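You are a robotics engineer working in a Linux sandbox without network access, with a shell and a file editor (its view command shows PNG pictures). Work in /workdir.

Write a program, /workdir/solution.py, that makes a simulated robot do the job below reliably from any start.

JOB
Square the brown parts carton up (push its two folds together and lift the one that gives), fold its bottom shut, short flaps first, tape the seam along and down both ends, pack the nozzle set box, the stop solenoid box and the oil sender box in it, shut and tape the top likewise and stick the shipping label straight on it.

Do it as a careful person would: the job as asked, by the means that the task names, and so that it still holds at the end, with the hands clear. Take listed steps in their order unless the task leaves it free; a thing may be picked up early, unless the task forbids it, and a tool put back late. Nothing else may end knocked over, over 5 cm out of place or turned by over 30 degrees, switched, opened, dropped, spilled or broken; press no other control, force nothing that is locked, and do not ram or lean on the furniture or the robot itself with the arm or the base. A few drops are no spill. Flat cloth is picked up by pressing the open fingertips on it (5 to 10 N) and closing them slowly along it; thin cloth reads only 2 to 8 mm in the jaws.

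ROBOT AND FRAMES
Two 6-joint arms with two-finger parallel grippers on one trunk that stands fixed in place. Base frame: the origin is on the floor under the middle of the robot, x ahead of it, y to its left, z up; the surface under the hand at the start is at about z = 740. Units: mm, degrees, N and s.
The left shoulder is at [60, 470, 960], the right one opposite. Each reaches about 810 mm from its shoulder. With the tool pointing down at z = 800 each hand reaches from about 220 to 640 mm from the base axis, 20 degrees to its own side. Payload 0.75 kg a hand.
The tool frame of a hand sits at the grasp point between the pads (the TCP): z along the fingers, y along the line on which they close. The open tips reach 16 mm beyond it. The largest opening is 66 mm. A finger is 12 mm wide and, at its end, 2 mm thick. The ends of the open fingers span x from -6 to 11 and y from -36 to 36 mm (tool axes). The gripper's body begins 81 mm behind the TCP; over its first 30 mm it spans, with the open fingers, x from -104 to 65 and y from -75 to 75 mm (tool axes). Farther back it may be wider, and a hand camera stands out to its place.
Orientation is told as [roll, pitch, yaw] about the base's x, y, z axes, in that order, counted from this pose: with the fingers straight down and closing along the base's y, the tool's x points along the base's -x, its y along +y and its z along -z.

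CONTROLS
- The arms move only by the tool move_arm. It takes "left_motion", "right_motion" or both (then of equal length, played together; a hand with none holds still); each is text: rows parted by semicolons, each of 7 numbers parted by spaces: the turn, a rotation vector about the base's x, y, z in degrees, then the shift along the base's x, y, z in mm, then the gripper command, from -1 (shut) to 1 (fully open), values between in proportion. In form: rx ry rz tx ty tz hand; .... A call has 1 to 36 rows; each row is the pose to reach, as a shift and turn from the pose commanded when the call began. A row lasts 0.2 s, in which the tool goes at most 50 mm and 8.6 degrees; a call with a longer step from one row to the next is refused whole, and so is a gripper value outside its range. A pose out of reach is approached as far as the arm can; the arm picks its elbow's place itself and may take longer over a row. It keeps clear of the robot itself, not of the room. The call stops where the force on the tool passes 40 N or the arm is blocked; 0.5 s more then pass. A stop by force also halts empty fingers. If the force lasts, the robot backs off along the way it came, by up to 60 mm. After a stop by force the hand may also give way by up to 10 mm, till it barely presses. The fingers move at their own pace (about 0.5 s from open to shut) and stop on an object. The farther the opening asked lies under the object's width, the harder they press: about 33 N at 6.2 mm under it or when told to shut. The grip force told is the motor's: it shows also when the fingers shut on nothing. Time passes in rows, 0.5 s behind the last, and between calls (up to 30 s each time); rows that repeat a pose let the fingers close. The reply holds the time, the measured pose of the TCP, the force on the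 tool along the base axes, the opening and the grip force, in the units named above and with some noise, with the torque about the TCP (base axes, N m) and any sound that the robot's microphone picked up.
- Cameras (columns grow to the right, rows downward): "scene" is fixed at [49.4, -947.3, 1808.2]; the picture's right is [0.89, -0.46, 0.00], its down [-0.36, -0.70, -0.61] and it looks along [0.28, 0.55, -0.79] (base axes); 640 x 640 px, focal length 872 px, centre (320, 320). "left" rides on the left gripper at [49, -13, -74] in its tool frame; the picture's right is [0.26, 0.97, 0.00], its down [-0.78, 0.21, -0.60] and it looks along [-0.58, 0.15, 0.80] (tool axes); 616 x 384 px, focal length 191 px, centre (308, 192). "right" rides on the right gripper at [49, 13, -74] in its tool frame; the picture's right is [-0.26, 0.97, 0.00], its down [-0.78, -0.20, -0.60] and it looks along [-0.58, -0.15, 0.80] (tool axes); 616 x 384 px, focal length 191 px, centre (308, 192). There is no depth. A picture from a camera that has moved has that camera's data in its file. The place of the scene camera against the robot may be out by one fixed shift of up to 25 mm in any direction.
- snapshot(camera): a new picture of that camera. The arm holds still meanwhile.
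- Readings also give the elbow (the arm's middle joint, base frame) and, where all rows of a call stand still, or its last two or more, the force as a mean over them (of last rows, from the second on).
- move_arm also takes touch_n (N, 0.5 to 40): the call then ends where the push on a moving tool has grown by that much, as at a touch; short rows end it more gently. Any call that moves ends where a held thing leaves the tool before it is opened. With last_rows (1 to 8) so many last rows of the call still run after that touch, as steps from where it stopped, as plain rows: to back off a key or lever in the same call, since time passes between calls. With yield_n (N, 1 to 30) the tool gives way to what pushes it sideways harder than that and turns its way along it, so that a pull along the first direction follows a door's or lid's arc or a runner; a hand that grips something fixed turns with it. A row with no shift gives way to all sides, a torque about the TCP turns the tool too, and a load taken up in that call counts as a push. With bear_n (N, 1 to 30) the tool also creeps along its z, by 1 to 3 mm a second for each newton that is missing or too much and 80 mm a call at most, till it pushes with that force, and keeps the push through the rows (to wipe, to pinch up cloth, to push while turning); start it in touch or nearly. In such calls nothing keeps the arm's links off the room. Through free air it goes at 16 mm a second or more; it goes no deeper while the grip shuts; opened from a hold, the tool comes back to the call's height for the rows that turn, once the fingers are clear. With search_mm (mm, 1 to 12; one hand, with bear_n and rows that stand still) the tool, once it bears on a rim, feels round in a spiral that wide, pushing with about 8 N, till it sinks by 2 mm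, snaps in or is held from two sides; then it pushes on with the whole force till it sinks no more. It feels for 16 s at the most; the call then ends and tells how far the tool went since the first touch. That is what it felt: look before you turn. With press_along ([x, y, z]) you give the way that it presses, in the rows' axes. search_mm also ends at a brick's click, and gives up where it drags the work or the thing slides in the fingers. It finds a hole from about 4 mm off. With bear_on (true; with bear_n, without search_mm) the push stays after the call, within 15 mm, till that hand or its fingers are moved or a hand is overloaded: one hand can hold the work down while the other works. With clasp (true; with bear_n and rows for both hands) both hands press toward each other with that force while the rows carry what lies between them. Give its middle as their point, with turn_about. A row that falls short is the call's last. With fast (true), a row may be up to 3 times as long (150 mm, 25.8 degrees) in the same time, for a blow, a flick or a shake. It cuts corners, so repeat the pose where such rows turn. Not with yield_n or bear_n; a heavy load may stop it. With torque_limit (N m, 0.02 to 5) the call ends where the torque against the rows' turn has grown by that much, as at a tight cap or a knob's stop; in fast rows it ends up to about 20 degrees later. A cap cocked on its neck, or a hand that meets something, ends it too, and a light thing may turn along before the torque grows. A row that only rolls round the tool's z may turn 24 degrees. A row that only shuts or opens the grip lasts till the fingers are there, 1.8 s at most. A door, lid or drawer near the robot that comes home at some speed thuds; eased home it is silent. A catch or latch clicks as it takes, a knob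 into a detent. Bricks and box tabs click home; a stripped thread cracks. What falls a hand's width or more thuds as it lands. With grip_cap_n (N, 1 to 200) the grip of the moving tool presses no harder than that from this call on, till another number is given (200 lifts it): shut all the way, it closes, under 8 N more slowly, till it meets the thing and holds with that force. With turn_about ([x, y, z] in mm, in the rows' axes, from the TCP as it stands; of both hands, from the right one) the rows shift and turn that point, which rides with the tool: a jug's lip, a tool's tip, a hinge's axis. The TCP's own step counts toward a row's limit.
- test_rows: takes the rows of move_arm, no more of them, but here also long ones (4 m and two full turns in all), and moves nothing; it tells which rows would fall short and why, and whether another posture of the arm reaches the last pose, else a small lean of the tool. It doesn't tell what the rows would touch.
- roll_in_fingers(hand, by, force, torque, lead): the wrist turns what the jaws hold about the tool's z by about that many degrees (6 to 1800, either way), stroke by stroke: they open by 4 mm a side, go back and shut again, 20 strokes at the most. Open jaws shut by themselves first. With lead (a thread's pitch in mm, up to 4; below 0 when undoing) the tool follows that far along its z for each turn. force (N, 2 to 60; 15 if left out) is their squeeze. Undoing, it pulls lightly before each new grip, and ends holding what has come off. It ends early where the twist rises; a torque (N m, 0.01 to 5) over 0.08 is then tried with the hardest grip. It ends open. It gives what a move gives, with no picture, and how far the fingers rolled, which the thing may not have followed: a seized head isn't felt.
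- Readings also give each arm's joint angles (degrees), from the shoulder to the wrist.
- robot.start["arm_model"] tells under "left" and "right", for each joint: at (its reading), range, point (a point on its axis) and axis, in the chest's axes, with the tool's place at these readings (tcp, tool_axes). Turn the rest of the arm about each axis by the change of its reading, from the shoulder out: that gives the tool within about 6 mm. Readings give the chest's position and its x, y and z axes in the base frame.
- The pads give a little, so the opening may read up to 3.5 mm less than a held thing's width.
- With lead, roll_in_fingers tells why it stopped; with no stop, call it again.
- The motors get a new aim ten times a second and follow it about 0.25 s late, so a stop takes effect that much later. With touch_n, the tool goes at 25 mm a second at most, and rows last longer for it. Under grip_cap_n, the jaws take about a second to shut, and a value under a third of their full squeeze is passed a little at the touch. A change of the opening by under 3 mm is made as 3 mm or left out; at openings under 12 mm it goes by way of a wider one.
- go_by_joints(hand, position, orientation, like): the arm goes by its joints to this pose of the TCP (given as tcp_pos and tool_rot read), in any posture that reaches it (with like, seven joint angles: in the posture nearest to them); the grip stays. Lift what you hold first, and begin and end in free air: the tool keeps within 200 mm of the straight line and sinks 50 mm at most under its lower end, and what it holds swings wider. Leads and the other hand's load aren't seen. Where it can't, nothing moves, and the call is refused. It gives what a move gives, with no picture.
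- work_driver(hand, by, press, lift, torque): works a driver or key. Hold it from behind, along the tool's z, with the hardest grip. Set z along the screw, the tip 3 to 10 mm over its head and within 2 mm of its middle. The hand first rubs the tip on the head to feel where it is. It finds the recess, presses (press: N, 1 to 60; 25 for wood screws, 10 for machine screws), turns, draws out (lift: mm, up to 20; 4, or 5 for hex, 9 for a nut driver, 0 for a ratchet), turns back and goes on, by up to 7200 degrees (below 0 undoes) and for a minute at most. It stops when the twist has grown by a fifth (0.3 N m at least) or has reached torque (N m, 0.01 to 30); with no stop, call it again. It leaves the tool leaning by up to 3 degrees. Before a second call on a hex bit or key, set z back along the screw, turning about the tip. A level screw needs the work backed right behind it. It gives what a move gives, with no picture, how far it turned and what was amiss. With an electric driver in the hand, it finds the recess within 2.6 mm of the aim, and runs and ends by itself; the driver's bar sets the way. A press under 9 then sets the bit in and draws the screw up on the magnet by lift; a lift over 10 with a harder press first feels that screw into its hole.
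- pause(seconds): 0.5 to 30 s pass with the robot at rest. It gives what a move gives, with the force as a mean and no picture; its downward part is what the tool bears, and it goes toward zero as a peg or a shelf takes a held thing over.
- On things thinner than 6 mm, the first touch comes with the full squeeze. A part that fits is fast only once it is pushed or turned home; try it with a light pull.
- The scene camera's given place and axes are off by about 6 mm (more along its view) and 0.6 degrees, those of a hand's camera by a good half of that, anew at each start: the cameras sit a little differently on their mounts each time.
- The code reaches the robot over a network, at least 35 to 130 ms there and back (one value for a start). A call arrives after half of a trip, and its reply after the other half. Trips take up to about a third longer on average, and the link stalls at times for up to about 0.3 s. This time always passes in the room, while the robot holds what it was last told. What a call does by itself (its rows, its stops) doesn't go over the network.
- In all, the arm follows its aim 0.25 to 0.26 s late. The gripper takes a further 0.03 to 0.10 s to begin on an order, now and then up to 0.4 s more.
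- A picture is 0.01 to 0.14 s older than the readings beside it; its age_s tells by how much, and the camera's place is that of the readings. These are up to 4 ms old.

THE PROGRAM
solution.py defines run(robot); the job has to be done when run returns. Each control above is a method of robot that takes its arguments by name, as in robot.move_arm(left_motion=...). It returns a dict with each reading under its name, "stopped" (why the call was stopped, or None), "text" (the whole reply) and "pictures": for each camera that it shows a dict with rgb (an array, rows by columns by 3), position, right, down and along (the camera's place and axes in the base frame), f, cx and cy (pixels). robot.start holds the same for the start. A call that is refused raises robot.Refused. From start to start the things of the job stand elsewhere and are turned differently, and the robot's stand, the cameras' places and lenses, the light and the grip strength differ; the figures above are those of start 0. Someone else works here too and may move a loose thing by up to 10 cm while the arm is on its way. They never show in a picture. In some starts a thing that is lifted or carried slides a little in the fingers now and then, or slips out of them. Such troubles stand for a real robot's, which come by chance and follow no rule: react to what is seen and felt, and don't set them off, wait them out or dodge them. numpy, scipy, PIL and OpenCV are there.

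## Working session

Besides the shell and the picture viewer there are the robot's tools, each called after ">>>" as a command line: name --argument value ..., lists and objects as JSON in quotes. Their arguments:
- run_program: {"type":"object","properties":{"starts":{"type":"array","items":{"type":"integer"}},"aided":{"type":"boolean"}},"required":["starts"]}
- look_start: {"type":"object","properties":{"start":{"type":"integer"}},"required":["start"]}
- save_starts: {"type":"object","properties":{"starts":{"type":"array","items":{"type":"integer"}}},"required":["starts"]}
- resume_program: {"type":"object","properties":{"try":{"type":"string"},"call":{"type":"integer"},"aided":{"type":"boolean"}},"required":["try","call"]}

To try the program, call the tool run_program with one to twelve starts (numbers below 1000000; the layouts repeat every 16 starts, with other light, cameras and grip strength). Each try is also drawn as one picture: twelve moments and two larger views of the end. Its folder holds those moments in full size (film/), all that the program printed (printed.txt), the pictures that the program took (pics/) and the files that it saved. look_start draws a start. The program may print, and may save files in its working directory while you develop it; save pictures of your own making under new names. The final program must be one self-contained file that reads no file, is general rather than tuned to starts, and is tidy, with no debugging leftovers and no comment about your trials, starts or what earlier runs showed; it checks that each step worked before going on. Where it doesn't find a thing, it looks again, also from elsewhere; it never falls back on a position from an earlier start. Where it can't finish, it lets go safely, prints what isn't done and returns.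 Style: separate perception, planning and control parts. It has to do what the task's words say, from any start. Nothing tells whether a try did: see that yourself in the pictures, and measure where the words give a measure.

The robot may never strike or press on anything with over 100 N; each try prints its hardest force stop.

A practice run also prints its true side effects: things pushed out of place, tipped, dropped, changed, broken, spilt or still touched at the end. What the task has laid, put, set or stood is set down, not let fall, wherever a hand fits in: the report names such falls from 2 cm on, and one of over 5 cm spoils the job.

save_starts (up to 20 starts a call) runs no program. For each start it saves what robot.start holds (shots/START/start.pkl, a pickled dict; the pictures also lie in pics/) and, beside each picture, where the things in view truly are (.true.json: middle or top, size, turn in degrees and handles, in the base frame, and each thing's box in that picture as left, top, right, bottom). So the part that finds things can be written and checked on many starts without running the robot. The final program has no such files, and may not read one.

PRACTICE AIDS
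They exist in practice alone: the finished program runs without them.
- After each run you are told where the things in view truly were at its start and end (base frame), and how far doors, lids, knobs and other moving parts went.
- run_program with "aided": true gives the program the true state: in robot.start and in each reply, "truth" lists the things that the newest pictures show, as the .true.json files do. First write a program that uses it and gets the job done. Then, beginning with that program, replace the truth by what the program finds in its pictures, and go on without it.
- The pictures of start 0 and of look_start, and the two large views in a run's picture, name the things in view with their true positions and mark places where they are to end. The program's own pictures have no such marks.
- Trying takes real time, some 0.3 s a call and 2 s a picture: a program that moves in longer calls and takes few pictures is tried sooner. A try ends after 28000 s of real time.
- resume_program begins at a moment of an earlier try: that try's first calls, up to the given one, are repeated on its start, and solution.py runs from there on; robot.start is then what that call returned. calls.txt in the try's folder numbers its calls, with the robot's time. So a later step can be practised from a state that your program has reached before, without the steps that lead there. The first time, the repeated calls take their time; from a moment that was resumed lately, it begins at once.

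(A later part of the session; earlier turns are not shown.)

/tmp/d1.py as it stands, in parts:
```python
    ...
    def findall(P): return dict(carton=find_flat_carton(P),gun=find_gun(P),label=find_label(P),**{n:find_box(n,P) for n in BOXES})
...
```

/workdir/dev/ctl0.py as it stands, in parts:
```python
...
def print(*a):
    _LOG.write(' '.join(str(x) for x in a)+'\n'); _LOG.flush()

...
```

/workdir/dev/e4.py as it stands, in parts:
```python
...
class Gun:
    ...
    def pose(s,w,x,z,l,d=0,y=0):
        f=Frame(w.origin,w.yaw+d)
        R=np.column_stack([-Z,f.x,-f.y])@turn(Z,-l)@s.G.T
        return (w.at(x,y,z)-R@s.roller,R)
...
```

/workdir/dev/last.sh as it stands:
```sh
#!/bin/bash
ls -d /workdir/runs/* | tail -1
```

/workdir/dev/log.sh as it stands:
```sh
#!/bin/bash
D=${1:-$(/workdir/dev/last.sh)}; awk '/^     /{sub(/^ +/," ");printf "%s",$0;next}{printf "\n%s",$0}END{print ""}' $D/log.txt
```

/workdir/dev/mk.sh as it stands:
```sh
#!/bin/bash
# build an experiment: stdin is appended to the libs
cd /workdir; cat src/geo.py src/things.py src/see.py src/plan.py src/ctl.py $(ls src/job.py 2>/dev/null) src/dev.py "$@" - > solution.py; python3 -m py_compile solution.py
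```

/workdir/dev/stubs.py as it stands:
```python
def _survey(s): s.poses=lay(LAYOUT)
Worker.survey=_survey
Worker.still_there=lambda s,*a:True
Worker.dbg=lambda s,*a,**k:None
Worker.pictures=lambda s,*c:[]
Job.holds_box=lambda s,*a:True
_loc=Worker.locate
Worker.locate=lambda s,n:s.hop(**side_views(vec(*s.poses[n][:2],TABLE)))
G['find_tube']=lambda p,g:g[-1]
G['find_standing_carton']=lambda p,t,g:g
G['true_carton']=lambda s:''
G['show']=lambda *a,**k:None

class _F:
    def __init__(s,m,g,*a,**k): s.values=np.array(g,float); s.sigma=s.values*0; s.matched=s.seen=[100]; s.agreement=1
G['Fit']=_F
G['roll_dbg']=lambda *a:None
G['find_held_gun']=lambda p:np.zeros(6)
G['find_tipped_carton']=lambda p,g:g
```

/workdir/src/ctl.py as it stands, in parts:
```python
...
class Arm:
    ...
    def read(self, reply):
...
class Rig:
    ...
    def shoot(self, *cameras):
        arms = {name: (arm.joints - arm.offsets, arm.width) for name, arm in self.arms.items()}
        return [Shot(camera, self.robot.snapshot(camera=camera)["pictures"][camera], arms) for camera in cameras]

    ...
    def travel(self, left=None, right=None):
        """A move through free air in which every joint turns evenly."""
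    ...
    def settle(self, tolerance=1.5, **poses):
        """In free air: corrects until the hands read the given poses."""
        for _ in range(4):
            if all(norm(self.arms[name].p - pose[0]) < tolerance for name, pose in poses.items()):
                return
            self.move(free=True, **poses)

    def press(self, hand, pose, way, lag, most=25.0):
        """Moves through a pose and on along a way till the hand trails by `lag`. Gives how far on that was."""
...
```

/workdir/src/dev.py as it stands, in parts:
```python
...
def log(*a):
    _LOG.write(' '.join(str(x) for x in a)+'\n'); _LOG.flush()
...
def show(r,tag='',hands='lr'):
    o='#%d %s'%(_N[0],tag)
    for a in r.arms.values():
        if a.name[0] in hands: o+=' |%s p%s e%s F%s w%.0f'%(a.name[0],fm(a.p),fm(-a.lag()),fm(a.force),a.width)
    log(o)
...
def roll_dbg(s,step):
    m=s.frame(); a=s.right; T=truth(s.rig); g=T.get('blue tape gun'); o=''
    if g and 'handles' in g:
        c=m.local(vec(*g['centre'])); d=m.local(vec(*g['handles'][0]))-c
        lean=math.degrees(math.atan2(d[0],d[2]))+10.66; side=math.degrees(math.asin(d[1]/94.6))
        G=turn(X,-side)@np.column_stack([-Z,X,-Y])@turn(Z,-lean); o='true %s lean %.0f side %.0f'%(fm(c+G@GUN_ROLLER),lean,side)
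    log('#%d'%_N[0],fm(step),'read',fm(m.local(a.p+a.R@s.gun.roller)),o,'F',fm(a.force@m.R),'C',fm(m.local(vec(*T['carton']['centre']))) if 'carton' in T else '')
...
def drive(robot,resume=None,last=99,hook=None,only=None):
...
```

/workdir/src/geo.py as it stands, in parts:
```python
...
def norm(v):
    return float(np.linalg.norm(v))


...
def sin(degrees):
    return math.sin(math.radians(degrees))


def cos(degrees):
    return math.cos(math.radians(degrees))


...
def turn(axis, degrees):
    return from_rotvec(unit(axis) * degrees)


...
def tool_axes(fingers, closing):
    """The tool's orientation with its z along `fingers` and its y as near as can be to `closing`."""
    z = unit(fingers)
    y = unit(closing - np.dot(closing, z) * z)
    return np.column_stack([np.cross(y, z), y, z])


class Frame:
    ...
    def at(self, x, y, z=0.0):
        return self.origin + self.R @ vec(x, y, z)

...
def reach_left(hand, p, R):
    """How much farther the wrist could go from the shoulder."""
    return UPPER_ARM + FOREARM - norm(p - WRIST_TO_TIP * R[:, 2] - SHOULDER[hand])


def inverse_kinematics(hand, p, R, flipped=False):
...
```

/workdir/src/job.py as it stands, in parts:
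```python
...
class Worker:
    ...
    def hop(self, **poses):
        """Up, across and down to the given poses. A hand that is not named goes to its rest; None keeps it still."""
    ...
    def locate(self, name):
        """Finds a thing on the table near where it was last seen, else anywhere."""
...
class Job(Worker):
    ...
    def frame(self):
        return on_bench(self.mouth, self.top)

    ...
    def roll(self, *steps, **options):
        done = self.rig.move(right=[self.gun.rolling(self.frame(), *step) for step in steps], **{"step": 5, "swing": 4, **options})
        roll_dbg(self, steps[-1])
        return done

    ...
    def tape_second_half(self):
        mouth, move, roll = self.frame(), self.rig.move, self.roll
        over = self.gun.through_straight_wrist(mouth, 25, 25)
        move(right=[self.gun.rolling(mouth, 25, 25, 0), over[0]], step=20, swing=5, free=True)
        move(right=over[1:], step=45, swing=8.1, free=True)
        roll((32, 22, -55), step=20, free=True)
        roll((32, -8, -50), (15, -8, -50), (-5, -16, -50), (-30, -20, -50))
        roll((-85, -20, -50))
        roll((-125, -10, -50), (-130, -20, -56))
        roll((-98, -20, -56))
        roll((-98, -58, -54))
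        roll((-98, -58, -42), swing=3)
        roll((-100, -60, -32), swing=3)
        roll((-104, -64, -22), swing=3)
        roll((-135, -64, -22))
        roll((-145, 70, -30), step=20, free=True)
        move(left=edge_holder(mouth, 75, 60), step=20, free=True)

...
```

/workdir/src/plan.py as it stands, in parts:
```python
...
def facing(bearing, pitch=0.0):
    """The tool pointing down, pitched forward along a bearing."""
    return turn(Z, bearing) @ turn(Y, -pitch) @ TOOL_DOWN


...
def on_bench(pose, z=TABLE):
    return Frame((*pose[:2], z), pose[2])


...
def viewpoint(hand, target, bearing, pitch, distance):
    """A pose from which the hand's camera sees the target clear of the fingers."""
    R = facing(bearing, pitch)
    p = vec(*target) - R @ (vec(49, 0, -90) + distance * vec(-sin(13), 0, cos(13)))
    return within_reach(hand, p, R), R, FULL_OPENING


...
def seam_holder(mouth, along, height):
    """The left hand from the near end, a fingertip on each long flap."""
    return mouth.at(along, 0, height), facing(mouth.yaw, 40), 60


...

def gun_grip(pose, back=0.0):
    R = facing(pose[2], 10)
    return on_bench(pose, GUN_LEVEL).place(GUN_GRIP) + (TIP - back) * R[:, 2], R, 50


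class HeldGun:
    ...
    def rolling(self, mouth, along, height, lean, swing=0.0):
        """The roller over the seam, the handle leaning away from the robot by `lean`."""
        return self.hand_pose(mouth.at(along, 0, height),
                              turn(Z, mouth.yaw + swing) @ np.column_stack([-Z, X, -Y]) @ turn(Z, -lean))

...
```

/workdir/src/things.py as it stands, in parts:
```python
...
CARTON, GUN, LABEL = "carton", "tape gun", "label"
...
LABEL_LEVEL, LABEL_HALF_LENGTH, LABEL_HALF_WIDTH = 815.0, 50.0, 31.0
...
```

View /workdir/runs/091_start2/film.png

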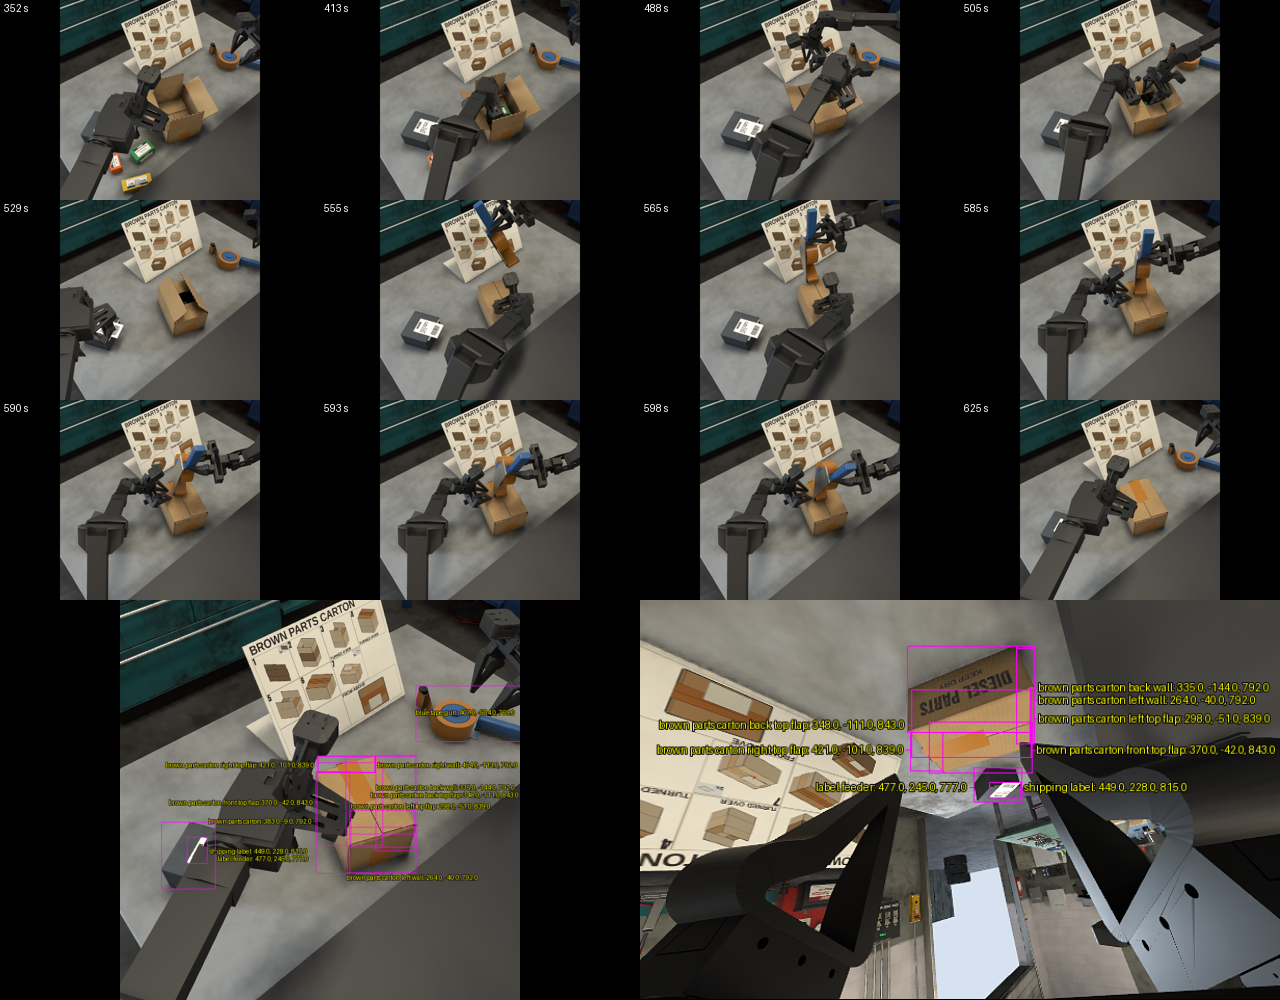

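```bash
cd /workdir; for r in 084 085 086; do echo == $r; dev/log.sh runs/${r}_start2 | cut -c1-150 | grep -v "CARTON\|^$" | grep "gunfit\|read\|SND\|gun err" | head -34; done | tail -60; grep -n "def find_held_gun" -A22 src/see.py
```

```text
== 084
== 085
== 086
gunfit [-3.8 -0.8  5.7 -1.   0.8 -1.4] [1.2 1.9 1.1 0.9 0.4 0.8] [29, 36, 52, 22] [45, 45, 73, 48]
  gun err centre 2.3,6.1,-1.0 handle -0.9,6.8,-2.5 age 0
#145 134,-36,10 read 134,-2,-37 true 126,-7,-32 lean 12 side -0 F 7,6,-3 C 2,65,-53
  SND#146 ['heard: rip']
#147 85,-42,10 read 107,-3,-42 true 114,-8,-43 lean 5 side -1 F 11,4,-3 C 2,65,-53
  SND#148 ['heard: rip']
#149 100,22,5 read 101,2,22 true 97,-2,22 lean 6 side -1 F 7,7,-1 C 2,65,-53
  SND#150 ['heard: rip']
#151 85,-3,0 read 83,9,10 true 74,0,12 lean 3 side -2 F 4,5,8 C 2,65,-53
  SND#152 ['heard: rip, rip']
#153 25,-3,0 read 26,5,10 true 19,-2,11 lean 2 side -1 F 4,5,3 C 2,65,-53
  SND#158 ['heard: rip']
#161 32,22,-55 read 33,-3,25 true 26,-10,20 lean -53 side 1 F 2,-5,-5 C 2,66,-53
  SND#162 ['heard: rip, rip, rip']
#163 -30,-20,-50 read -18,7,1 true -11,-0,9 lean -57 side -0 F 3,-5,4 C 2,66,-53
  SND#164 ['heard: rip, rip']
#165 -85,-20,-50 read -72,7,-1 true -64,-1,9 lean -58 side -0 F 4,-3,2 C 2,66,-53
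  SND#166 ['heard: rip']
#167 -130,-20,-66 read -130,0,-20 true -136,-6,-27 lean -63 side 1 F 5,-4,-4 C 2,66,-53
  SND#168 ['heard: rip']
#169 -98,-20,-66 read -107,3,-22 true -113,-6,-29 lean -62 side 1 F -9,4,-5 C 5,66,-53
  SND#170 ['heard: rip']
#171 -98,-52,-66 read -106,5,-53 true -113,-5,-60 lean -62 side 1 F -5,0,-0 C 5,66,-53
#173 -104,-50,-42 read -105,2,-53 true -116,-5,-58 lean -38 side 1 F -4,6,-5 C 6,65,-53
#175 -106,-50,-32 read -108,3,-51 true -119,-5,-54 lean -28 side 1 F -4,7,-3 C 6,65,-53
#177 -108,-50,-22 read -116,4,-47 true -128,-7,-49 lean -18 side 1 F -5,5,-0 C 6,65,-53
#179 -150,-60,-22 read -148,2,-58 true -158,-7,-60 lean -19 side 1 F 3,-5,-6 C 6,65,-53
  SND#180 ['heard: snap']
#181 -160,70,-30 read -161,2,68 true -172,-7,65 lean -26 side 2 F 3,-5,-8 C 6,65,-53
363:def find_held_gun(pictures):
364-    """How far the gun is off its usual seat. The pictures are relative to the hand."""
365-    fit = Fit(held_gun_model, np.zeros(6), (5, 5, 5, 2, 5, 3), pictures, (16, 12, 8, 5, 4, 3, 3))
366-    log("gunfit", fit.values, fit.sigma, fit.matched, fit.seen)
367-    return sure(fit, 0.45, 9)
368-
369-
370-FINDERS = {CARTON: find_flat_carton, GUN: find_gun, LABEL: find_label,
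371-           **{name: functools.partial(find_box, name) for name in BOXES}}
372-MODELS = {CARTON: flat_carton, GUN: gun_model, LABEL: label_model(LABEL_LEVEL),
373-          **{name: box_model(name) for name in BOXES}}
374-
375-
376-# ======================================================================================
377-# Perception: the cameras and their calibration
378-# ======================================================================================
379-
380-JOINT_DOUBT = vec(1.0, 0.6, 0.6, 2.5, 1.5, 3.5)
381-MOUNT_DOUBT, SCENE_DOUBT = np.repeat((0.35, 1.0), 3), np.repeat((0.7, 15.0), 3)
382-
383-
384-class Shot:
385-    """A raw picture, with each arm's joint readings and opening at that time."""
```

```bash
cd /workdir; python3 - <<'EOF'
import cv2,glob
fs=sorted(glob.glob('runs/091_start2/pics/*.png'))
print(len(fs),fs[-12:])
EOF
grep -n "^39[0-9]\|^ *39[0-9]" runs/091_start2/calls.txt | cut -c1-160
```

```text
39 ['runs/091_start2/pics/467_scene.png', 'runs/091_start2/pics/469_scene.png', 'runs/091_start2/pics/471_scene.png', 'runs/091_start2/pics/473_scene.png', 'runs/091_start2/pics/475_scene.png', 'runs/091_start2/pics/477_scene.png', 'runs/091_start2/pics/487_right.png', 'runs/091_start2/pics/491_right.png', 'runs/091_start2/pics/492_scene.png', 'runs/091_start2/pics/495_left.png', 'runs/091_start2/pics/496_right.png', 'runs/091_start2/pics/497_scene.png']
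390:390 558.0 s move_arm
391:391 558.0 s snapshot
392:392 560.9 s move_arm
393:393 560.9 s snapshot
394:394 565.3 s move_arm
395:395 565.4 s snapshot
396:396 568.4 s move_arm
397:397 568.4 s snapshot
398:398 571.4 s move_arm
399:399 571.5 s snapshot
```

```bash
cd /workdir; python3 - <<'EOF'
import cv2,glob,numpy as np
fs=sorted(glob.glob('runs/091_start2/pics/*.png'))
print([f.split('/')[-1] for f in fs])
EOF
```

```text
['397_scene.png', '402_scene.png', '404_scene.png', '406_scene.png', '409_scene.png', '413_left.png', '414_right.png', '415_scene.png', '418_right.png', '419_scene.png', '424_scene.png', '429_left.png', '430_scene.png', '433_left.png', '434_scene.png', '439_scene.png', '441_scene.png', '443_scene.png', '445_scene.png', '447_scene.png', '449_scene.png', '453_scene.png', '457_scene.png', '459_scene.png', '461_scene.png', '463_scene.png', '465_scene.png', '467_scene.png', '469_scene.png', '471_scene.png', '473_scene.png', '475_scene.png', '477_scene.png', '487_right.png', '491_right.png', '492_scene.png', '495_left.png', '496_right.png', '497_scene.png']
```

```bash
cd /workdir; python3 - <<'EOF'
import cv2,glob,numpy as np
d='runs/091_start2/pics/'
def crop(n,x0,y0,x1,y1,s): return cv2.resize(cv2.imread(d+n)[y0:y1,x0:x1],None,fx=s,fy=s,interpolation=cv2.INTER_CUBIC)
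a=[crop(n,220,60,480,380,1.25) for n in ('441_scene.png','443_scene.png','445_scene.png','447_scene.png')]
top=np.hstack(a)
b=[crop(n,200,10,460,190,2.5) for n in ('495_left.png','496_right.png')]
cv2.imwrite('/tmp/m.png',np.vstack([top,np.hstack(b)]))
EOF
```

```text
(no output)
```

View /tmp/m.png

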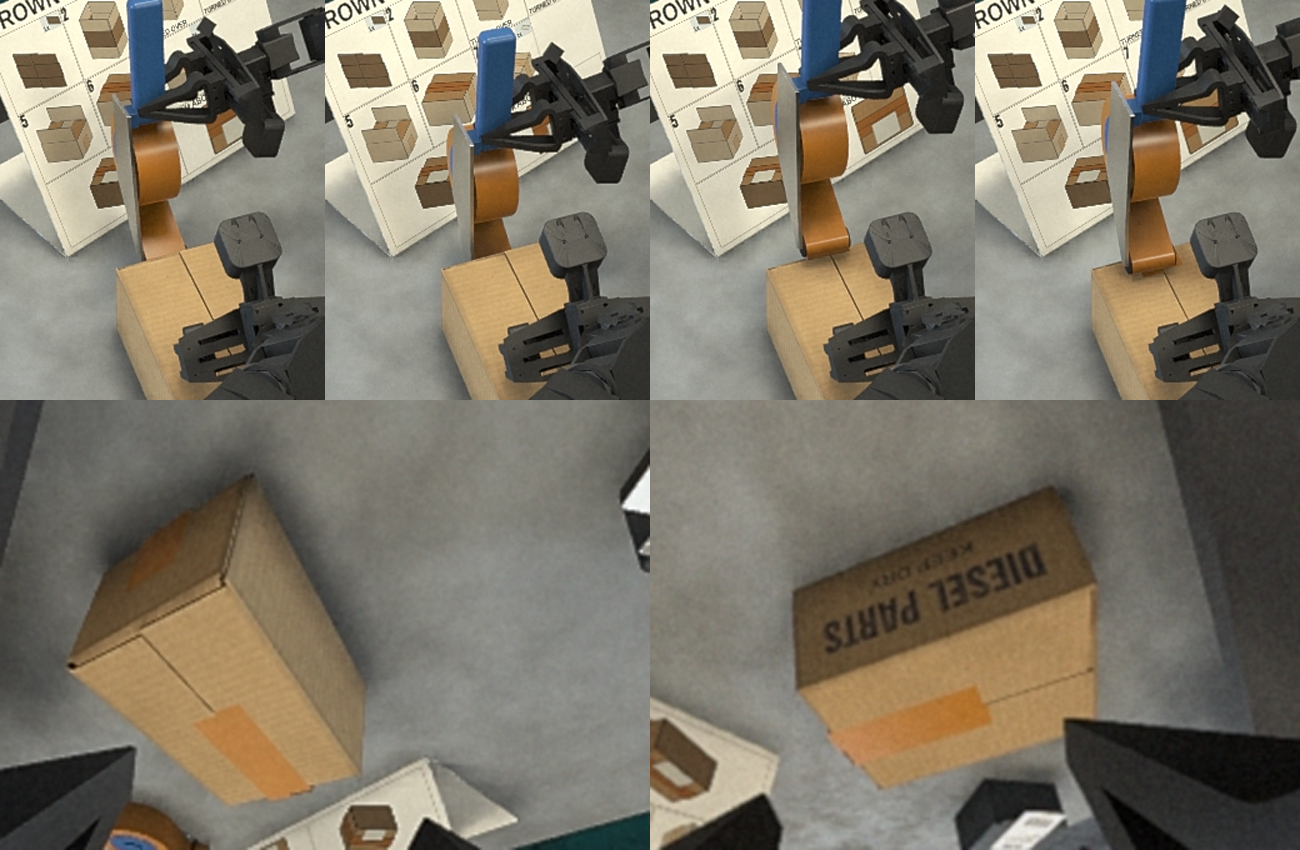

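```bash
cd /workdir; sed -i 's/    R = facing(pose\[2\], 10)\n//' src/plan.py; python3 - <<'EOF'
p=open('src/plan.py').read()
p=p.replace('''def gun_grip(pose, back=0.0):
    R = facing(pose[2], 10)''','''def gun_grip(pose, back=0.0):
    R = facing(pose[2], 34)''')
open('src/plan.py','w').write(p)
EOF
cat > dev/tp.py <<'EOF'
def fine(s,*steps,n=4,**o):
    """roll in small calls, logging sounds with the true roller place"""
    for st in steps:
        a=np.array(s.last,float); b=np.array(st,float); k=max(1,math.ceil(max(norm((b-a)[:2])/n,abs(b[2]-a[2])/4)))
        for i in range(1,k+1):
            c=a+(b-a)*i/k; s.rig.move(right=s.gun.rolling(s.frame(),*c),step=5,swing=5,**o)
            snd=re.findall('heard: (.*)',s.rig.reply['text'])
            if snd or i==k: roll_dbg(s,c)
        s.last=st
def hold_top(s):
    mouth, move = s.frame(), s.rig.move
    s.rig.travel(left=seam_holder(mouth, -30, 85)); move(left=seam_holder(mouth, -30, 50), free=True); move(left=seam_holder(mouth, -30, 5), step=8)
    s.rig.press("left", seam_holder(mouth, -30, 0), -Z, 14)
EOF
dev/mk.sh dev/tp.py <<'EOF'
def ex(s):
    s.roll((140, 40, 10), (134, -46, 10), step=25, free=True); s.last=(134,-46,10)
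    fine(s,(112,-50,10),(85,-50,10),(85,-15,10),(100,5,10),(100,22,5),(85,22,0),(85,-3,0),(60,-3,0))
def run(robot): drive(robot,resume=('091_start2',19),only=[Job.take_gun,hold_top,ex])
EOF
python3 dev/fake.py 2>&1 | cut -c1-200 | head -0
```

```text
(no output)
```

>>> resume_program --try "091_start2" --call 365 --aided true

```text
start 2: the program ran to its end; ended at 602 s after 94 calls; force stops 0; side effects: pk carton back top is still touched; pk carton front top is still touched; pk gun is still touched; picture: runs/092_start2/film.png
truly, at the start (base frame, mm): brown parts carton middle [390.0, -63.0, 742.0], turned -94.0 degrees; nozzle set box middle [224.0, 260.0, 756.0], turned 66.0 degrees; brown parts carton inside top [346.0, -60.0, 813.0], turned -94.0 degrees; stop solenoid box middle [317.0, 104.0, 762.0], turned -113.0 degrees; oil sender box middle [335.0, 281.0, 760.0], turned -20.0 degrees; shipping label middle [449.0, 228.0, 815.0], turned -58.0 degrees; label feeder middle [477.0, 245.0, 777.0], turned -58.0 degrees; brown parts carton left bottom flap middle [310.0, -28.0, 748.0], turned to 0.0 degrees (shut 90.0, open 0.0); brown parts carton front bottom flap middle [304.0, -57.0, 742.0], turned to 0.0 degrees (shut 90.0, open 0.0); brown parts carton back bottom flap middle [294.0, -197.0, 751.0], turned to 0.0 degrees (shut 90.0, open 0.0); brown parts carton left wall middle [393.0, -33.0, 748.0], turned to 2.0 degrees (shut 90.0, open 0.0); brown parts carton back wall middle [381.0, -203.0, 751.0], turned to 178.0 degrees (shut 90.0, open 0.0); brown parts carton left top flap middle [475.0, -39.0, 748.0], turned to 0.0 degrees (shut 90.0, open 0.0); brown parts carton front top flap middle [477.0, -70.0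, 742.0], turned to 0.0 degrees (shut 90.0, open 0.0); brown parts carton back top flap middle [467.0, -209.0, 751.0], turned to 0.0 degrees (shut 90.0, open 0.0)
truly, at the end (base frame, mm): brown parts carton middle [384.0, -10.0, 792.0], turned -21.0 degrees; shipping label middle [449.0, 228.0, 815.0], turned -58.0 degrees; brown parts carton back top flap middle [349.0, -112.0, 843.0], turned to 90.3 degrees (shut 90.0, open 0.0); brown parts carton front top flap middle [371.0, -43.0, 843.0], turned to 90.4 degrees (shut 90.0, open 0.0); blue tape gun middle [465.0, -116.0, 997.0], turned 134.0 degrees; brown parts carton back wall middle [336.0, -145.0, 792.0], turned to 91.7 degrees (shut 90.0, open 0.0); brown parts carton right top flap middle [421.0, -102.0, 839.0], turned to 90.0 degrees (shut 90.0, open 0.0); brown parts carton right wall middle [455.0, -115.0, 792.0], turned to 88.3 degrees (shut 90.0, open 0.0); label feeder middle [477.0, 245.0, 777.0], turned -58.0 degrees; leaflet middle [701.0, -273.0, 873.0], turned -88.0 degrees
truly, parts that move: brown parts carton left bottom flap turns from 90 (shut) to 0 (open) degrees: 0 at the start, 0 to 89.8 on the way, 89.7 at the end; brown parts carton front bottom flap turns from 90 (shut) to 0 (open) degrees: 0 at the start, 0 to 90.1 on the way, 90 at the end; brown parts carton back bottom flap turns from 90 (shut) to 0 (open) degrees: 0 at the start, 0 to 90.1 on the way, 90.1 at the end; brown parts carton left wall turns from 90 (shut) to 0 (open) degrees: 2 at the start, 2 to 88.2 on the way, 88.2 at the end; brown parts carton back wall turns from 90 (shut) to 0 (open) degrees: 178 at the start, 91.7 to 178 on the way, 91.7 at the end; brown parts carton left top flap turns from 90 (shut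) to 0 (open) degrees: 0 at the start, 0 to 100.3 on the way, 90 at the end; brown parts carton front top flap turns from 90 (shut) to 0 (open) degrees: 0 at the start, -61.7 to 90.7 on the way, 90.4 at the end; brown parts carton back top flap turns from 90 (shut) to 0 (open) degrees: 0 at the start, -62.4 to 90.3 on the way, 90.3 at the end
```

```bash
cd /workdir; dev/log.sh | cut -c1-130
```

```text
== ck19 @365 t=524.8 take_gun
#369 still_there tape gun right -> True 409,-508,27 err 4,4,1
#375 gun |l p299,330,1010 e-1,1,-0 F3,-2,0 w66 |r p390,-539,756 e1,-0,-0 F-4,0,2 w22 CARTON(382,-8,792)y-21t90 bbf=90 btf=39 ftf=4
gunfit [ 1.4 -0.6  3.9 -0.6  2.3  0.1] [1.2 2.  1.2 1.  0.4 0.8] [29, 43, 54, 26] [43, 47, 67, 52]
  gun err centre 1.4,5.9,-1.0 handle 0.3,6.4,-1.8 age 0
== ck20 @386 t=550.8 hold_top
== ck21 @390 t=557.0 ex
#392 134,-46,10 read 135,1,-49 true 132,-5,-47 lean 10 side -0 F 1,2,-2 C -1,66,-52
#399 112,-50,10 read 117,-2,-50 true 113,-6,-47 lean 10 side -1 F 8,6,-5 C -1,65,-52
  SND#402 ['heard: rip']
#403 100,-50,10 read 114,-4,-50 true 113,-7,-50 lean 8 side -1 F 11,5,-4 C -1,65,-52
  SND#407 ['heard: snap, rip']
#408 85,-50,10 read 103,-6,-49 true 114,-9,-53 lean 3 side -1 F 11,5,-4 C -1,65,-52
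  SND#409 ['heard: snap, rip']
#410 85,-46,10 read 103,-6,-46 true 114,-9,-50 lean 3 side -1 F 4,-1,-8 C -1,65,-52
  SND#413 ['heard: rip']
#414 85,-34,10 read 102,-5,-36 true 114,-7,-39 lean 3 side -1 F 5,1,-9 C -1,65,-52
#420 85,-15,10 read 101,-4,-16 true 112,-8,-20 lean 3 side -1 F 5,0,-9 C -1,65,-52
  SND#421 ['heard: rip']
#422 87,-12,10 read 101,-4,-12 true 114,-8,-15 lean 3 side -1 F 0,-3,-7 C -1,65,-52
#429 100,5,10 read 103,-3,7 true 108,-6,5 lean 8 side -1 F -5,-5,-4 C -1,65,-52
  SND#430 ['heard: rip']
#431 100,8,9 read 103,-2,9 true 106,-6,7 lean 7 side -1 F 7,5,-3 C -1,65,-52
#436 100,22,5 read 99,-1,22 true 99,-5,21 lean 5 side -0 F 5,5,-4 C -1,65,-52
#441 85,22,0 read 85,-0,23 true 86,-3,22 lean -1 side -1 F 6,6,-3 C -1,65,-52
#449 85,-3,0 read 84,7,12 true 81,-2,12 lean 1 side -1 F 2,1,6 C -1,65,-52
  SND#450 ['heard: rip']
#451 81,-3,0 read 83,6,11 true 80,-3,12 lean 1 side -1 F 5,4,3 C -1,65,-52
  SND#456 ['heard: rip']
#457 64,-3,0 read 66,4,12 true 61,-6,12 lean 1 side -0 F 6,5,3 C -1,65,-52
#459 60,-3,0 read 62,4,12 true 59,-5,12 lean 1 side -1 F 6,5,2 C -1,65,-52
== ck22 @459 t=602.4 END
```

```bash
cd /workdir; python3 - <<'EOF'
j=open('src/job.py').read()
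j=j.replace('''        roll((140, 40, 10), (134, -46, 10), step=25, free=True)
        roll((112, -50, 10), (85, -50, 10))
        roll((85, -15, 10), (100, 5, 10), (100, 22, 5))
        roll((85, 22, 0), (85, -3, 0))''','''        roll((140, 40, 10), (132, -64, 10), step=25, free=True)
        roll((118, -64, 10), (90, -48, 10))
        roll((90, -15, 10), (100, 5, 10), (100, 22, 5))
        roll((94, 20, 0), (92, -3, 0))''')
open('src/job.py','w').write(j)
EOF
dev/mk.sh dev/tp.py <<'EOF'
def far(s):
    m=s.frame()
    for k,(l,r) in enumerate([(((-104,0,-40),-20,35,260),((104,0,-40),95,35,260)),(((0,0,0),-60,5,300),((104,0,-40),115,40,300))]):
        s.hop(left=viewpoint('left',m.at(*l[0]),*l[1:]),right=viewpoint('right',m.at(*r[0]),*r[1:])); s.rig.shoot('left','right')
def run(robot): drive(robot,resume=('092_start2',20),only=[Job.tape_first_half,Job.tape_second_half,Job.put_gun_back,far])
EOF
```

```text
(no output)
```

>>> resume_program --try "092_start2" --call 386 --aided true

```text
start 2: the program ran to its end; ended at 649 s after 72 calls; force stops 0; side effects: none; picture: runs/093_start2/film.png
truly, at the start (base frame, mm): brown parts carton middle [390.0, -63.0, 742.0], turned -94.0 degrees; nozzle set box middle [224.0, 260.0, 756.0], turned 66.0 degrees; brown parts carton inside top [346.0, -60.0, 813.0], turned -94.0 degrees; stop solenoid box middle [317.0, 104.0, 762.0], turned -113.0 degrees; oil sender box middle [335.0, 281.0, 760.0], turned -20.0 degrees; shipping label middle [449.0, 228.0, 815.0], turned -58.0 degrees; label feeder middle [477.0, 245.0, 777.0], turned -58.0 degrees; brown parts carton left bottom flap middle [310.0, -28.0, 748.0], turned to 0.0 degrees (shut 90.0, open 0.0); brown parts carton front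 bottom flap middle [304.0, -57.0, 742.0], turned to 0.0 degrees (shut 90.0, open 0.0); brown parts carton back bottom flap middle [294.0, -197.0, 751.0], turned to 0.0 degrees (shut 90.0, open 0.0); brown parts carton left wall middle [393.0, -33.0, 748.0], turned to 2.0 degrees (shut 90.0, open 0.0); brown parts carton back wall middle [381.0, -203.0, 751.0], turned to 178.0 degrees (shut 90.0, open 0.0); brown parts carton left top flap middle [475.0, -39.0, 748.0], turned to 0.0 degrees (shut 90.0, open 0.0); brown parts carton front top flap middle [477.0, -70.0, 742.0], turned to 0.0 degrees (shut 90.0, open 0.0); brown parts carton back top flap middle [467.0, -209.0, 751.0], turned to 0.0 degrees (shut 90.0, open 0.0)
truly, at the end (base frame, mm): brown parts carton middle [384.0, -9.0, 792.0], turned -21.0 degrees; shipping label middle [449.0, 228.0, 815.0], turned -58.0 degrees; brown parts carton left top flap middle [299.0, -52.0, 839.0], turned to 90.0 degrees (shut 90.0, open 0.0); brown parts carton front top flap middle [371.0, -43.0, 843.0], turned to 90.3 degrees (shut 90.0, open 0.0); brown parts carton right top flap middle [421.0, -102.0, 839.0], turned to 90.0 degrees (shut 90.0, open 0.0); brown parts carton back top flap middle [349.0, -112.0, 843.0], turned to 90.1 degrees (shut 90.0, open 0.0); leaflet middle [701.0, -273.0, 873.0], turned -88.0 degrees; brown parts carton right wall middle [455.0, -114.0, 792.0], turned to 88.2 degrees (shut 90.0, open 0.0); brown parts carton left wall middle [265.0, -40.0, 792.0], turned to 88.2 degrees (shut 90.0, open 0.0); brown parts carton back wall middle [336.0, -145.0, 792.0], turned to 91.8 degrees (shut 90.0, open 0.0); blue tape gun middle [414.0, -511.0, 769.0], turned 23.0 degrees; label feeder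 middle [477.0, 245.0, 777.0], turned -58.0 degrees
truly, parts that move: brown parts carton left bottom flap turns from 90 (shut) to 0 (open) degrees: 0 at the start, 0 to 0 on the way, 0 at the end; brown parts carton front bottom flap turns from 90 (shut) to 0 (open) degrees: 0 at the start, 0 to 0 on the way, 0 at the end; brown parts carton back bottom flap turns from 90 (shut) to 0 (open) degrees: 0 at the start, 0 to 90 on the way, 90 at the end; brown parts carton left wall turns from 90 (shut) to 0 (open) degrees: 2 at the start, 2 to 88.2 on the way, 88.2 at the end; brown parts carton back wall turns from 90 (shut) to 0 (open) degrees: 178 at the start, 91.8 to 178 on the way, 91.8 at the end; brown parts carton left top flap turns from 90 (shut) to 0 (open) degrees: 0 at the start, 0 to 90 on the way, 90 at the end; brown parts carton front top flap turns from 90 (shut) to 0 (open) degrees: 0 at the start, 0 to 90.4 on the way, 90.3 at the end; brown parts carton back top flap turns from 90 (shut) to 0 (open) degrees: 0 at the start, 0 to 90.3 on the way, 90.1 at the end
```

```bash
cd /workdir; dev/log.sh | cut -c1-130; cat > dev/lastpics.py <<'EOF'
import cv2,glob,sys,numpy as np,subprocess
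d=sys.argv[2] if len(sys.argv)>2 and sys.argv[2]!='-' else subprocess.check_output('/workdir/dev/last.sh').decode().strip()
fs=sorted(glob.glob(d+'/pics/*.png'),key=lambda f:int(f.split('/')[-1].split('_')[0]))
pat=sys.argv[3] if len(sys.argv)>3 else ''
fs=[f for f in fs if any(p in f for p in pat.split(','))]
n=int(sys.argv[1]); fs=fs[-n:]; print([f.split('/')[-1] for f in fs])
ims=[cv2.imread(f) for f in fs]; ims=[cv2.resize(i,(384,384),interpolation=cv2.INTER_AREA) if i.shape[0]==640 else i for i in ims]
ims=[np.pad(i,((0,0),(0,616-i.shape[1]),(0,0))) for i in ims]
if len(ims)%2: ims.append(ims[0]*0)
cv2.imwrite('/tmp/m.png',np.vstack([np.hstack(ims[i:i+2]) for i in range(0,len(ims),2)]))
EOF
python3 dev/lastpics.py 4
```

```text
== ck20 @386 t=550.9 tape_first_half
#390 held |l p334,-67,853 e0,-7,22 F-6,6,20 w60 |r p491,-104,1088 e0,1,1 F-5,-3,-6 w22 CARTON(384,-9,792)y-21t90 btf=90 ftf=90 ltf
#393 132,-64,10 read 132,-0,-66 true 129,-6,-64 lean 10 side -0 F 1,1,-2 C -1,66,-52
  SND#394 ['heard: rip, snap, rip']
#395 90,-48,10 read 108,-2,-50 true 114,-6,-52 lean 5 side -1 F 10,5,-6 C -1,66,-52
  SND#396 ['heard: rip']
#397 100,22,5 read 100,-1,19 true 100,-4,19 lean 5 side -1 F 4,5,-4 C -1,66,-52
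  SND#398 ['heard: rip']
#399 92,-3,0 read 94,11,10 true 88,-1,12 lean 2 side -0 F 6,4,11 C -1,66,-52
  SND#400 ['heard: rip, rip']
#401 25,-3,0 read 29,7,10 true 22,-6,12 lean 1 side 0 F 4,4,3 C -1,65,-52
#404 edge |l p407,-45,853 e1,-6,19 F1,-2,13 w40 |r p424,-84,1028 e2,0,14 F4,2,2 w22 CARTON(384,-9,792)y-21t90 btf=90 ftf=90 ltf=90
== ck21 @405 t=581.5 tape_second_half
#409 32,22,-55 read 34,-3,24 true 30,-14,23 lean -54 side 2 F 2,-5,-5 C -1,66,-52
  SND#410 ['heard: rip, rip, rip']
#411 -30,-20,-50 read -18,6,-1 true -11,-3,9 lean -58 side 0 F 3,-5,3 C -1,66,-52
  SND#412 ['heard: rip, rip']
#413 -85,-20,-50 read -75,4,-2 true -65,-4,10 lean -58 side 0 F 3,-4,3 C -1,66,-52
  SND#414 ['heard: rip']
#415 -130,-20,-56 read -132,-1,-19 true -135,-3,-22 lean -54 side -0 F 3,-5,-2 C -1,66,-52
  SND#416 ['heard: rip']
#417 -98,-20,-56 read -111,2,-20 true -118,-3,-27 lean -52 side -1 F -10,5,-4 C -1,66,-52
  SND#418 ['heard: rip, snap, rip']
#419 -98,-58,-54 read -110,3,-58 true -118,-1,-65 lean -50 side -1 F -8,-1,-0 C -1,66,-52
  SND#420 ['heard: rip, snap']
#421 -98,-58,-42 read -109,1,-59 true -119,-3,-64 lean -38 side -1 F -7,5,-4 C -1,66,-52
#423 -100,-60,-32 read -118,5,-55 true -130,-2,-60 lean -27 side -1 F -11,5,1 C -1,66,-52
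#425 -104,-64,-22 read -126,9,-51 true -140,-3,-54 lean -16 side -0 F -9,4,2 C -1,66,-52
#427 -135,-64,-22 read -135,1,-63 true -149,-7,-65 lean -18 side 1 F 2,-5,-4 C -1,66,-52
#429 -145,70,-30 read -145,-1,68 true -157,-6,65 lean -26 side 1 F -0,1,-7 C -1,66,-52
== ck22 @430 t=613.9 put_gun_back
#438 laid |l p292,332,1010 e-2,3,-1 F1,-0,0 w66 |r p395,-540,757 e5,-3,1 F-4,1,-0 w22 CARTON(384,-9,792)y-21t90 btf=90 ftf=90 ltf=
#444 still_there tape gun right -> True 418,-507,23 err 4,4,-0
#449 see_carton -> None carton 363,-73,-21,84,83,108,84 true 360,-77,-19 b=90 f=90 l=88 l=90 r=90
== ck23 @449 t=641.6 far
== ck24 @458 t=649.3 END
['507_left.png', '508_right.png', '512_left.png', '513_right.png']
```

View /tmp/m.png

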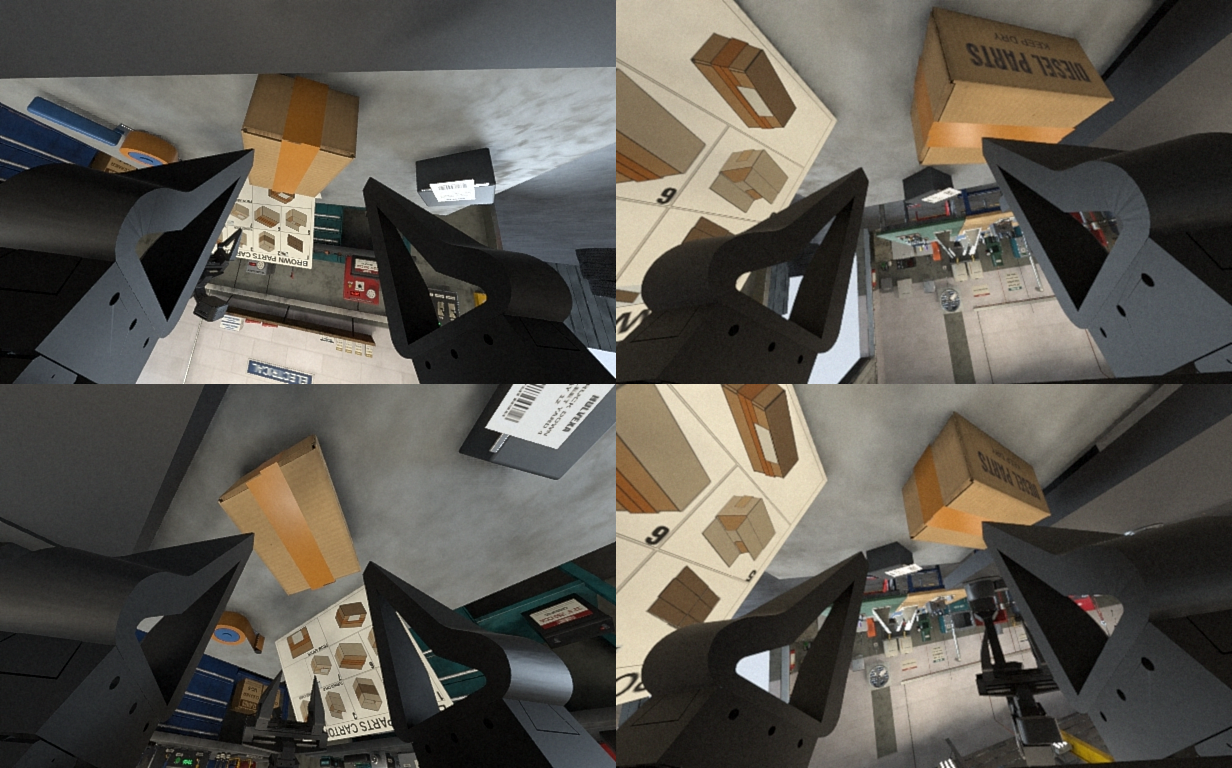

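```bash
cd /workdir; python3 - <<'EOF'
j=open('src/job.py').read()
j=j.replace('''        roll((140, 40, 10), (132, -64, 10), step=25, free=True)
        roll((118, -64, 10), (90, -48, 10))
        roll((90, -15, 10), (100, 5, 10), (100, 22, 5))''','''        roll((140, 40, 10), (130, -41, 10), step=25, free=True)
        far = 110 - self.rig.press("right", self.gun.rolling(mouth, 110, -41, 10), -mouth.x, 17, 28)
        roll((far, -15, 10), (100, 5, 10), (100, 22, 5))''')
j=j.replace('''        roll((-98, -20, -56))
        roll((-98, -58, -54))
        roll((-98, -58, -42), swing=3)
        roll((-100, -60, -32), swing=3)
        roll((-104, -64, -22), swing=3)
        roll((-135, -64, -22))''','''        near = -112 + self.rig.press("right", self.gun.rolling(mouth, -112, -14, -56), mouth.x, 14, 26)
        roll((near, -40, -56))
        roll((near, -40, -42), swing=3)
        roll((near - 2, -42, -32), swing=3)
        roll((-135, -44, -24))''').replace("roll((-125, -10, -50), (-130, -20, -56))","roll((-125, -10, -50), (-130, -14, -56))")
open('src/job.py','w').write(j)
EOF
cat > dev/lb.py <<'EOF'
def label_grip(pose, back=0.0, lift=0.0, along=0.0, opening=30.0, tilt=8.0):
    f=on_bench(pose,LABEL_LEVEL)
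    R=tool_axes(-f.y*cos(tilt)-Z*sin(tilt),Z*cos(tilt)-f.y*sin(tilt))
    if R[:,0]@f.x>0: R=R@turn(Z,180)
    return f.at(-42+along,11,lift)-back*R[:,2],R,opening
def ldbg(s,tag,*cams):
    show(s.rig,tag,'l'); s.rig.shoot(*(cams or ('scene',)))
    t=TRUTH.get('shipping label'); log('   label',{k:v for k,v in t.items() if k not in('name','box')})
EOF
dev/mk.sh dev/lb.py <<'EOF'
def pick(s):
    s.locate(LABEL); P=s.poses[LABEL]; move=s.rig.move
    log(inverse_kinematics('left',*label_grip(P)[:2]),reach_left('left',*label_grip(P)[:2]))
    s.hop(left=label_grip(P,60,20,-10),right=viewpoint('right',on_bench(P,815).at(-30,0),60,50,330))
    s.rig.settle(left=label_grip(P,30)); ldbg(s,'before','left','right')
    move(left=label_grip(P),step=8,free=True); s.rig.settle(left=label_grip(P)); ldbg(s,'at','left','right')
    move(left=(None,None,0),dwell=4); ldbg(s,'shut','left','right')
    move(left=label_grip(P,0,8,-10,0),step=4); ldbg(s,'up','left','right')
    move(left=label_grip(P,0,30,-30,0),step=4); ldbg(s,'up2','left','right')
    move(left=label_grip(P,0,90,-50,0),step=8); ldbg(s,'up3','left','right')
def run(robot): drive(robot,resume=('093_start2',23),only=[pick])
EOF
```

```text
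(no output)
```

>>> resume_program --try "093_start2" --call 449 --aided true

```text
start 2: the program ran to its end; ended at 665 s after 31 calls; force stops 0; side effects: pk label is still touched; picture: runs/094_start2/film.png
truly, at the start (base frame, mm): brown parts carton middle [390.0, -63.0, 742.0], turned -94.0 degrees; nozzle set box middle [224.0, 260.0, 756.0], turned 66.0 degrees; brown parts carton inside top [346.0, -60.0, 813.0], turned -94.0 degrees; stop solenoid box middle [317.0, 104.0, 762.0], turned -113.0 degrees; oil sender box middle [335.0, 281.0, 760.0], turned -20.0 degrees; shipping label middle [449.0, 228.0, 815.0], turned -58.0 degrees; label feeder middle [477.0, 245.0, 777.0], turned -58.0 degrees; brown parts carton left bottom flap middle [310.0, -28.0, 748.0], turned to 0.0 degrees (shut 90.0, open 0.0); brown parts carton front bottom flap middle [304.0, -57.0, 742.0], turned to 0.0 degrees (shut 90.0, open 0.0); brown parts carton back bottom flap middle [294.0, -197.0, 751.0], turned to 0.0 degrees (shut 90.0, open 0.0); brown parts carton left wall middle [393.0, -33.0, 748.0], turned to 2.0 degrees (shut 90.0, open 0.0); brown parts carton back wall middle [381.0, -203.0, 751.0], turned to 178.0 degrees (shut 90.0, open 0.0); brown parts carton left top flap middle [475.0, -39.0, 748.0], turned to 0.0 degrees (shut 90.0, open 0.0); brown parts carton front top flap middle [477.0, -70.0, 742.0], turned to 0.0 degrees (shut 90.0, open 0.0); brown parts carton back top flap middle [467.0, -209.0, 751.0], turned to 0.0 degrees (shut 90.0, open 0.0)
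truly, at the end (base frame, mm): brown parts carton middle [384.0, -9.0, 792.0], turned -21.0 degrees; shipping label middle [402.0, 203.0, 893.0], turned -59.0 degrees; brown parts carton front top flap middle [371.0, -43.0, 843.0], turned to 90.3 degrees (shut 90.0, open 0.0); brown parts carton left top flap middle [299.0, -52.0, 839.0], turned to 90.0 degrees (shut 90.0, open 0.0); label feeder middle [440.0, 244.0, 777.0], turned -52.0 degrees; brown parts carton left wall middle [265.0, -40.0, 792.0], turned to 88.2 degrees (shut 90.0, open 0.0); brown parts carton back top flap middle [349.0, -112.0, 843.0], turned to 90.1 degrees (shut 90.0, open 0.0); brown parts carton right top flap middle [421.0, -102.0, 839.0], turned to 90.0 degrees (shut 90.0, open 0.0); brown parts carton back wall middle [336.0, -145.0, 792.0], turned to 91.8 degrees (shut 90.0, open 0.0)
truly, parts that move: brown parts carton left bottom flap turns from 90 (shut) to 0 (open) degrees: 0 at the start, 0 to 0 on the way, 0 at the end; brown parts carton front bottom flap turns from 90 (shut) to 0 (open) degrees: 0 at the start, 0 to 0 on the way, 0 at the end; brown parts carton back bottom flap turns from 90 (shut) to 0 (open) degrees: 0 at the start, 0 to 0 on the way, 0 at the end; brown parts carton left wall turns from 90 (shut) to 0 (open) degrees: 2 at the start, 2 to 88.2 on the way, 88.2 at the end; brown parts carton back wall turns from 90 (shut) to 0 (open) degrees: 178 at the start, 91.8 to 178 on the way, 91.8 at the end; brown parts carton left top flap turns from 90 (shut) to 0 (open) degrees: 0 at the start, 0 to 90 on the way, 90 at the end; brown parts carton front top flap turns from 90 (shut) to 0 (open) degrees: 0 at the start, 0 to 90.4 on the way, 90.3 at the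 end; brown parts carton back top flap turns from 90 (shut) to 0 (open) degrees: 0 at the start, 0 to 90.3 on the way, 90.1 at the end
```

```bash
cd /workdir; dev/log.sh | cut -c1-200; python3 dev/lastpics.py 8
```

```text
== ck23 @449 t=641.8 pick
#453 locate label -> None 449,234,32 err 0,6,0
[ 16.2  41.5 138.5 138.5  82.  -90. ] 336.5011707941797
#459 before |l p390,246,821 e-0,-0,-0 F2,-2,1 w30
   label {'centre': [449.0, 228.0, 815.0], 'size': [62.0, 100.0, 0.0], 'yaw': -58.0, 'tilt': 0, 'foot_top_z': [814.0, 816.0], 'n': 461}
#466 at |l p409,221,815 e-0,-0,-0 F-2,1,1 w30
   label {'centre': [449.0, 228.0, 815.0], 'size': [62.0, 100.0, 0.0], 'yaw': -58.0, 'tilt': 0, 'foot_top_z': [814.0, 816.0], 'n': 468}
#469 shut |l p411,220,816 e2,-1,1 F1,-1,-3 w2
   label {'centre': [450.0, 226.0, 817.0], 'size': [62.0, 100.0, 0.0], 'yaw': -58.0, 'tilt': 2, 'foot_top_z': [815.0, 819.0], 'n': 471}
#472 up |l p404,221,818 e5,5,-5 F12,-3,-8 w2
   label {'centre': [444.0, 228.0, 819.0], 'size': [62.0, 100.0, 0.0], 'yaw': -58.0, 'tilt': 4, 'foot_top_z': [816.0, 821.0], 'n': 474}
#475 up2 |l p383,213,828 e-0,8,-17 F7,0,-19 w0
   label {'centre': [423.0, 220.0, 828.0], 'size': [62.0, 100.0, 0.0], 'yaw': -58.0, 'tilt': 10, 'foot_top_z': [821.0, 834.0], 'n': 477}
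#478 up3 |l p364,195,903 e-1,1,-2 F3,-1,-5 w0
   label {'centre': [402.0, 203.0, 893.0], 'size': [62.0, 100.0, 0.0], 'yaw': -59.0, 'tilt': 18, 'foot_top_z': [878.0, 908.0], 'n': 480}
== ck24 @480 t=665.3 END
['529_left.png', '530_right.png', '532_left.png', '533_right.png', '535_left.png', '536_right.png', '538_left.png', '539_right.png']
```

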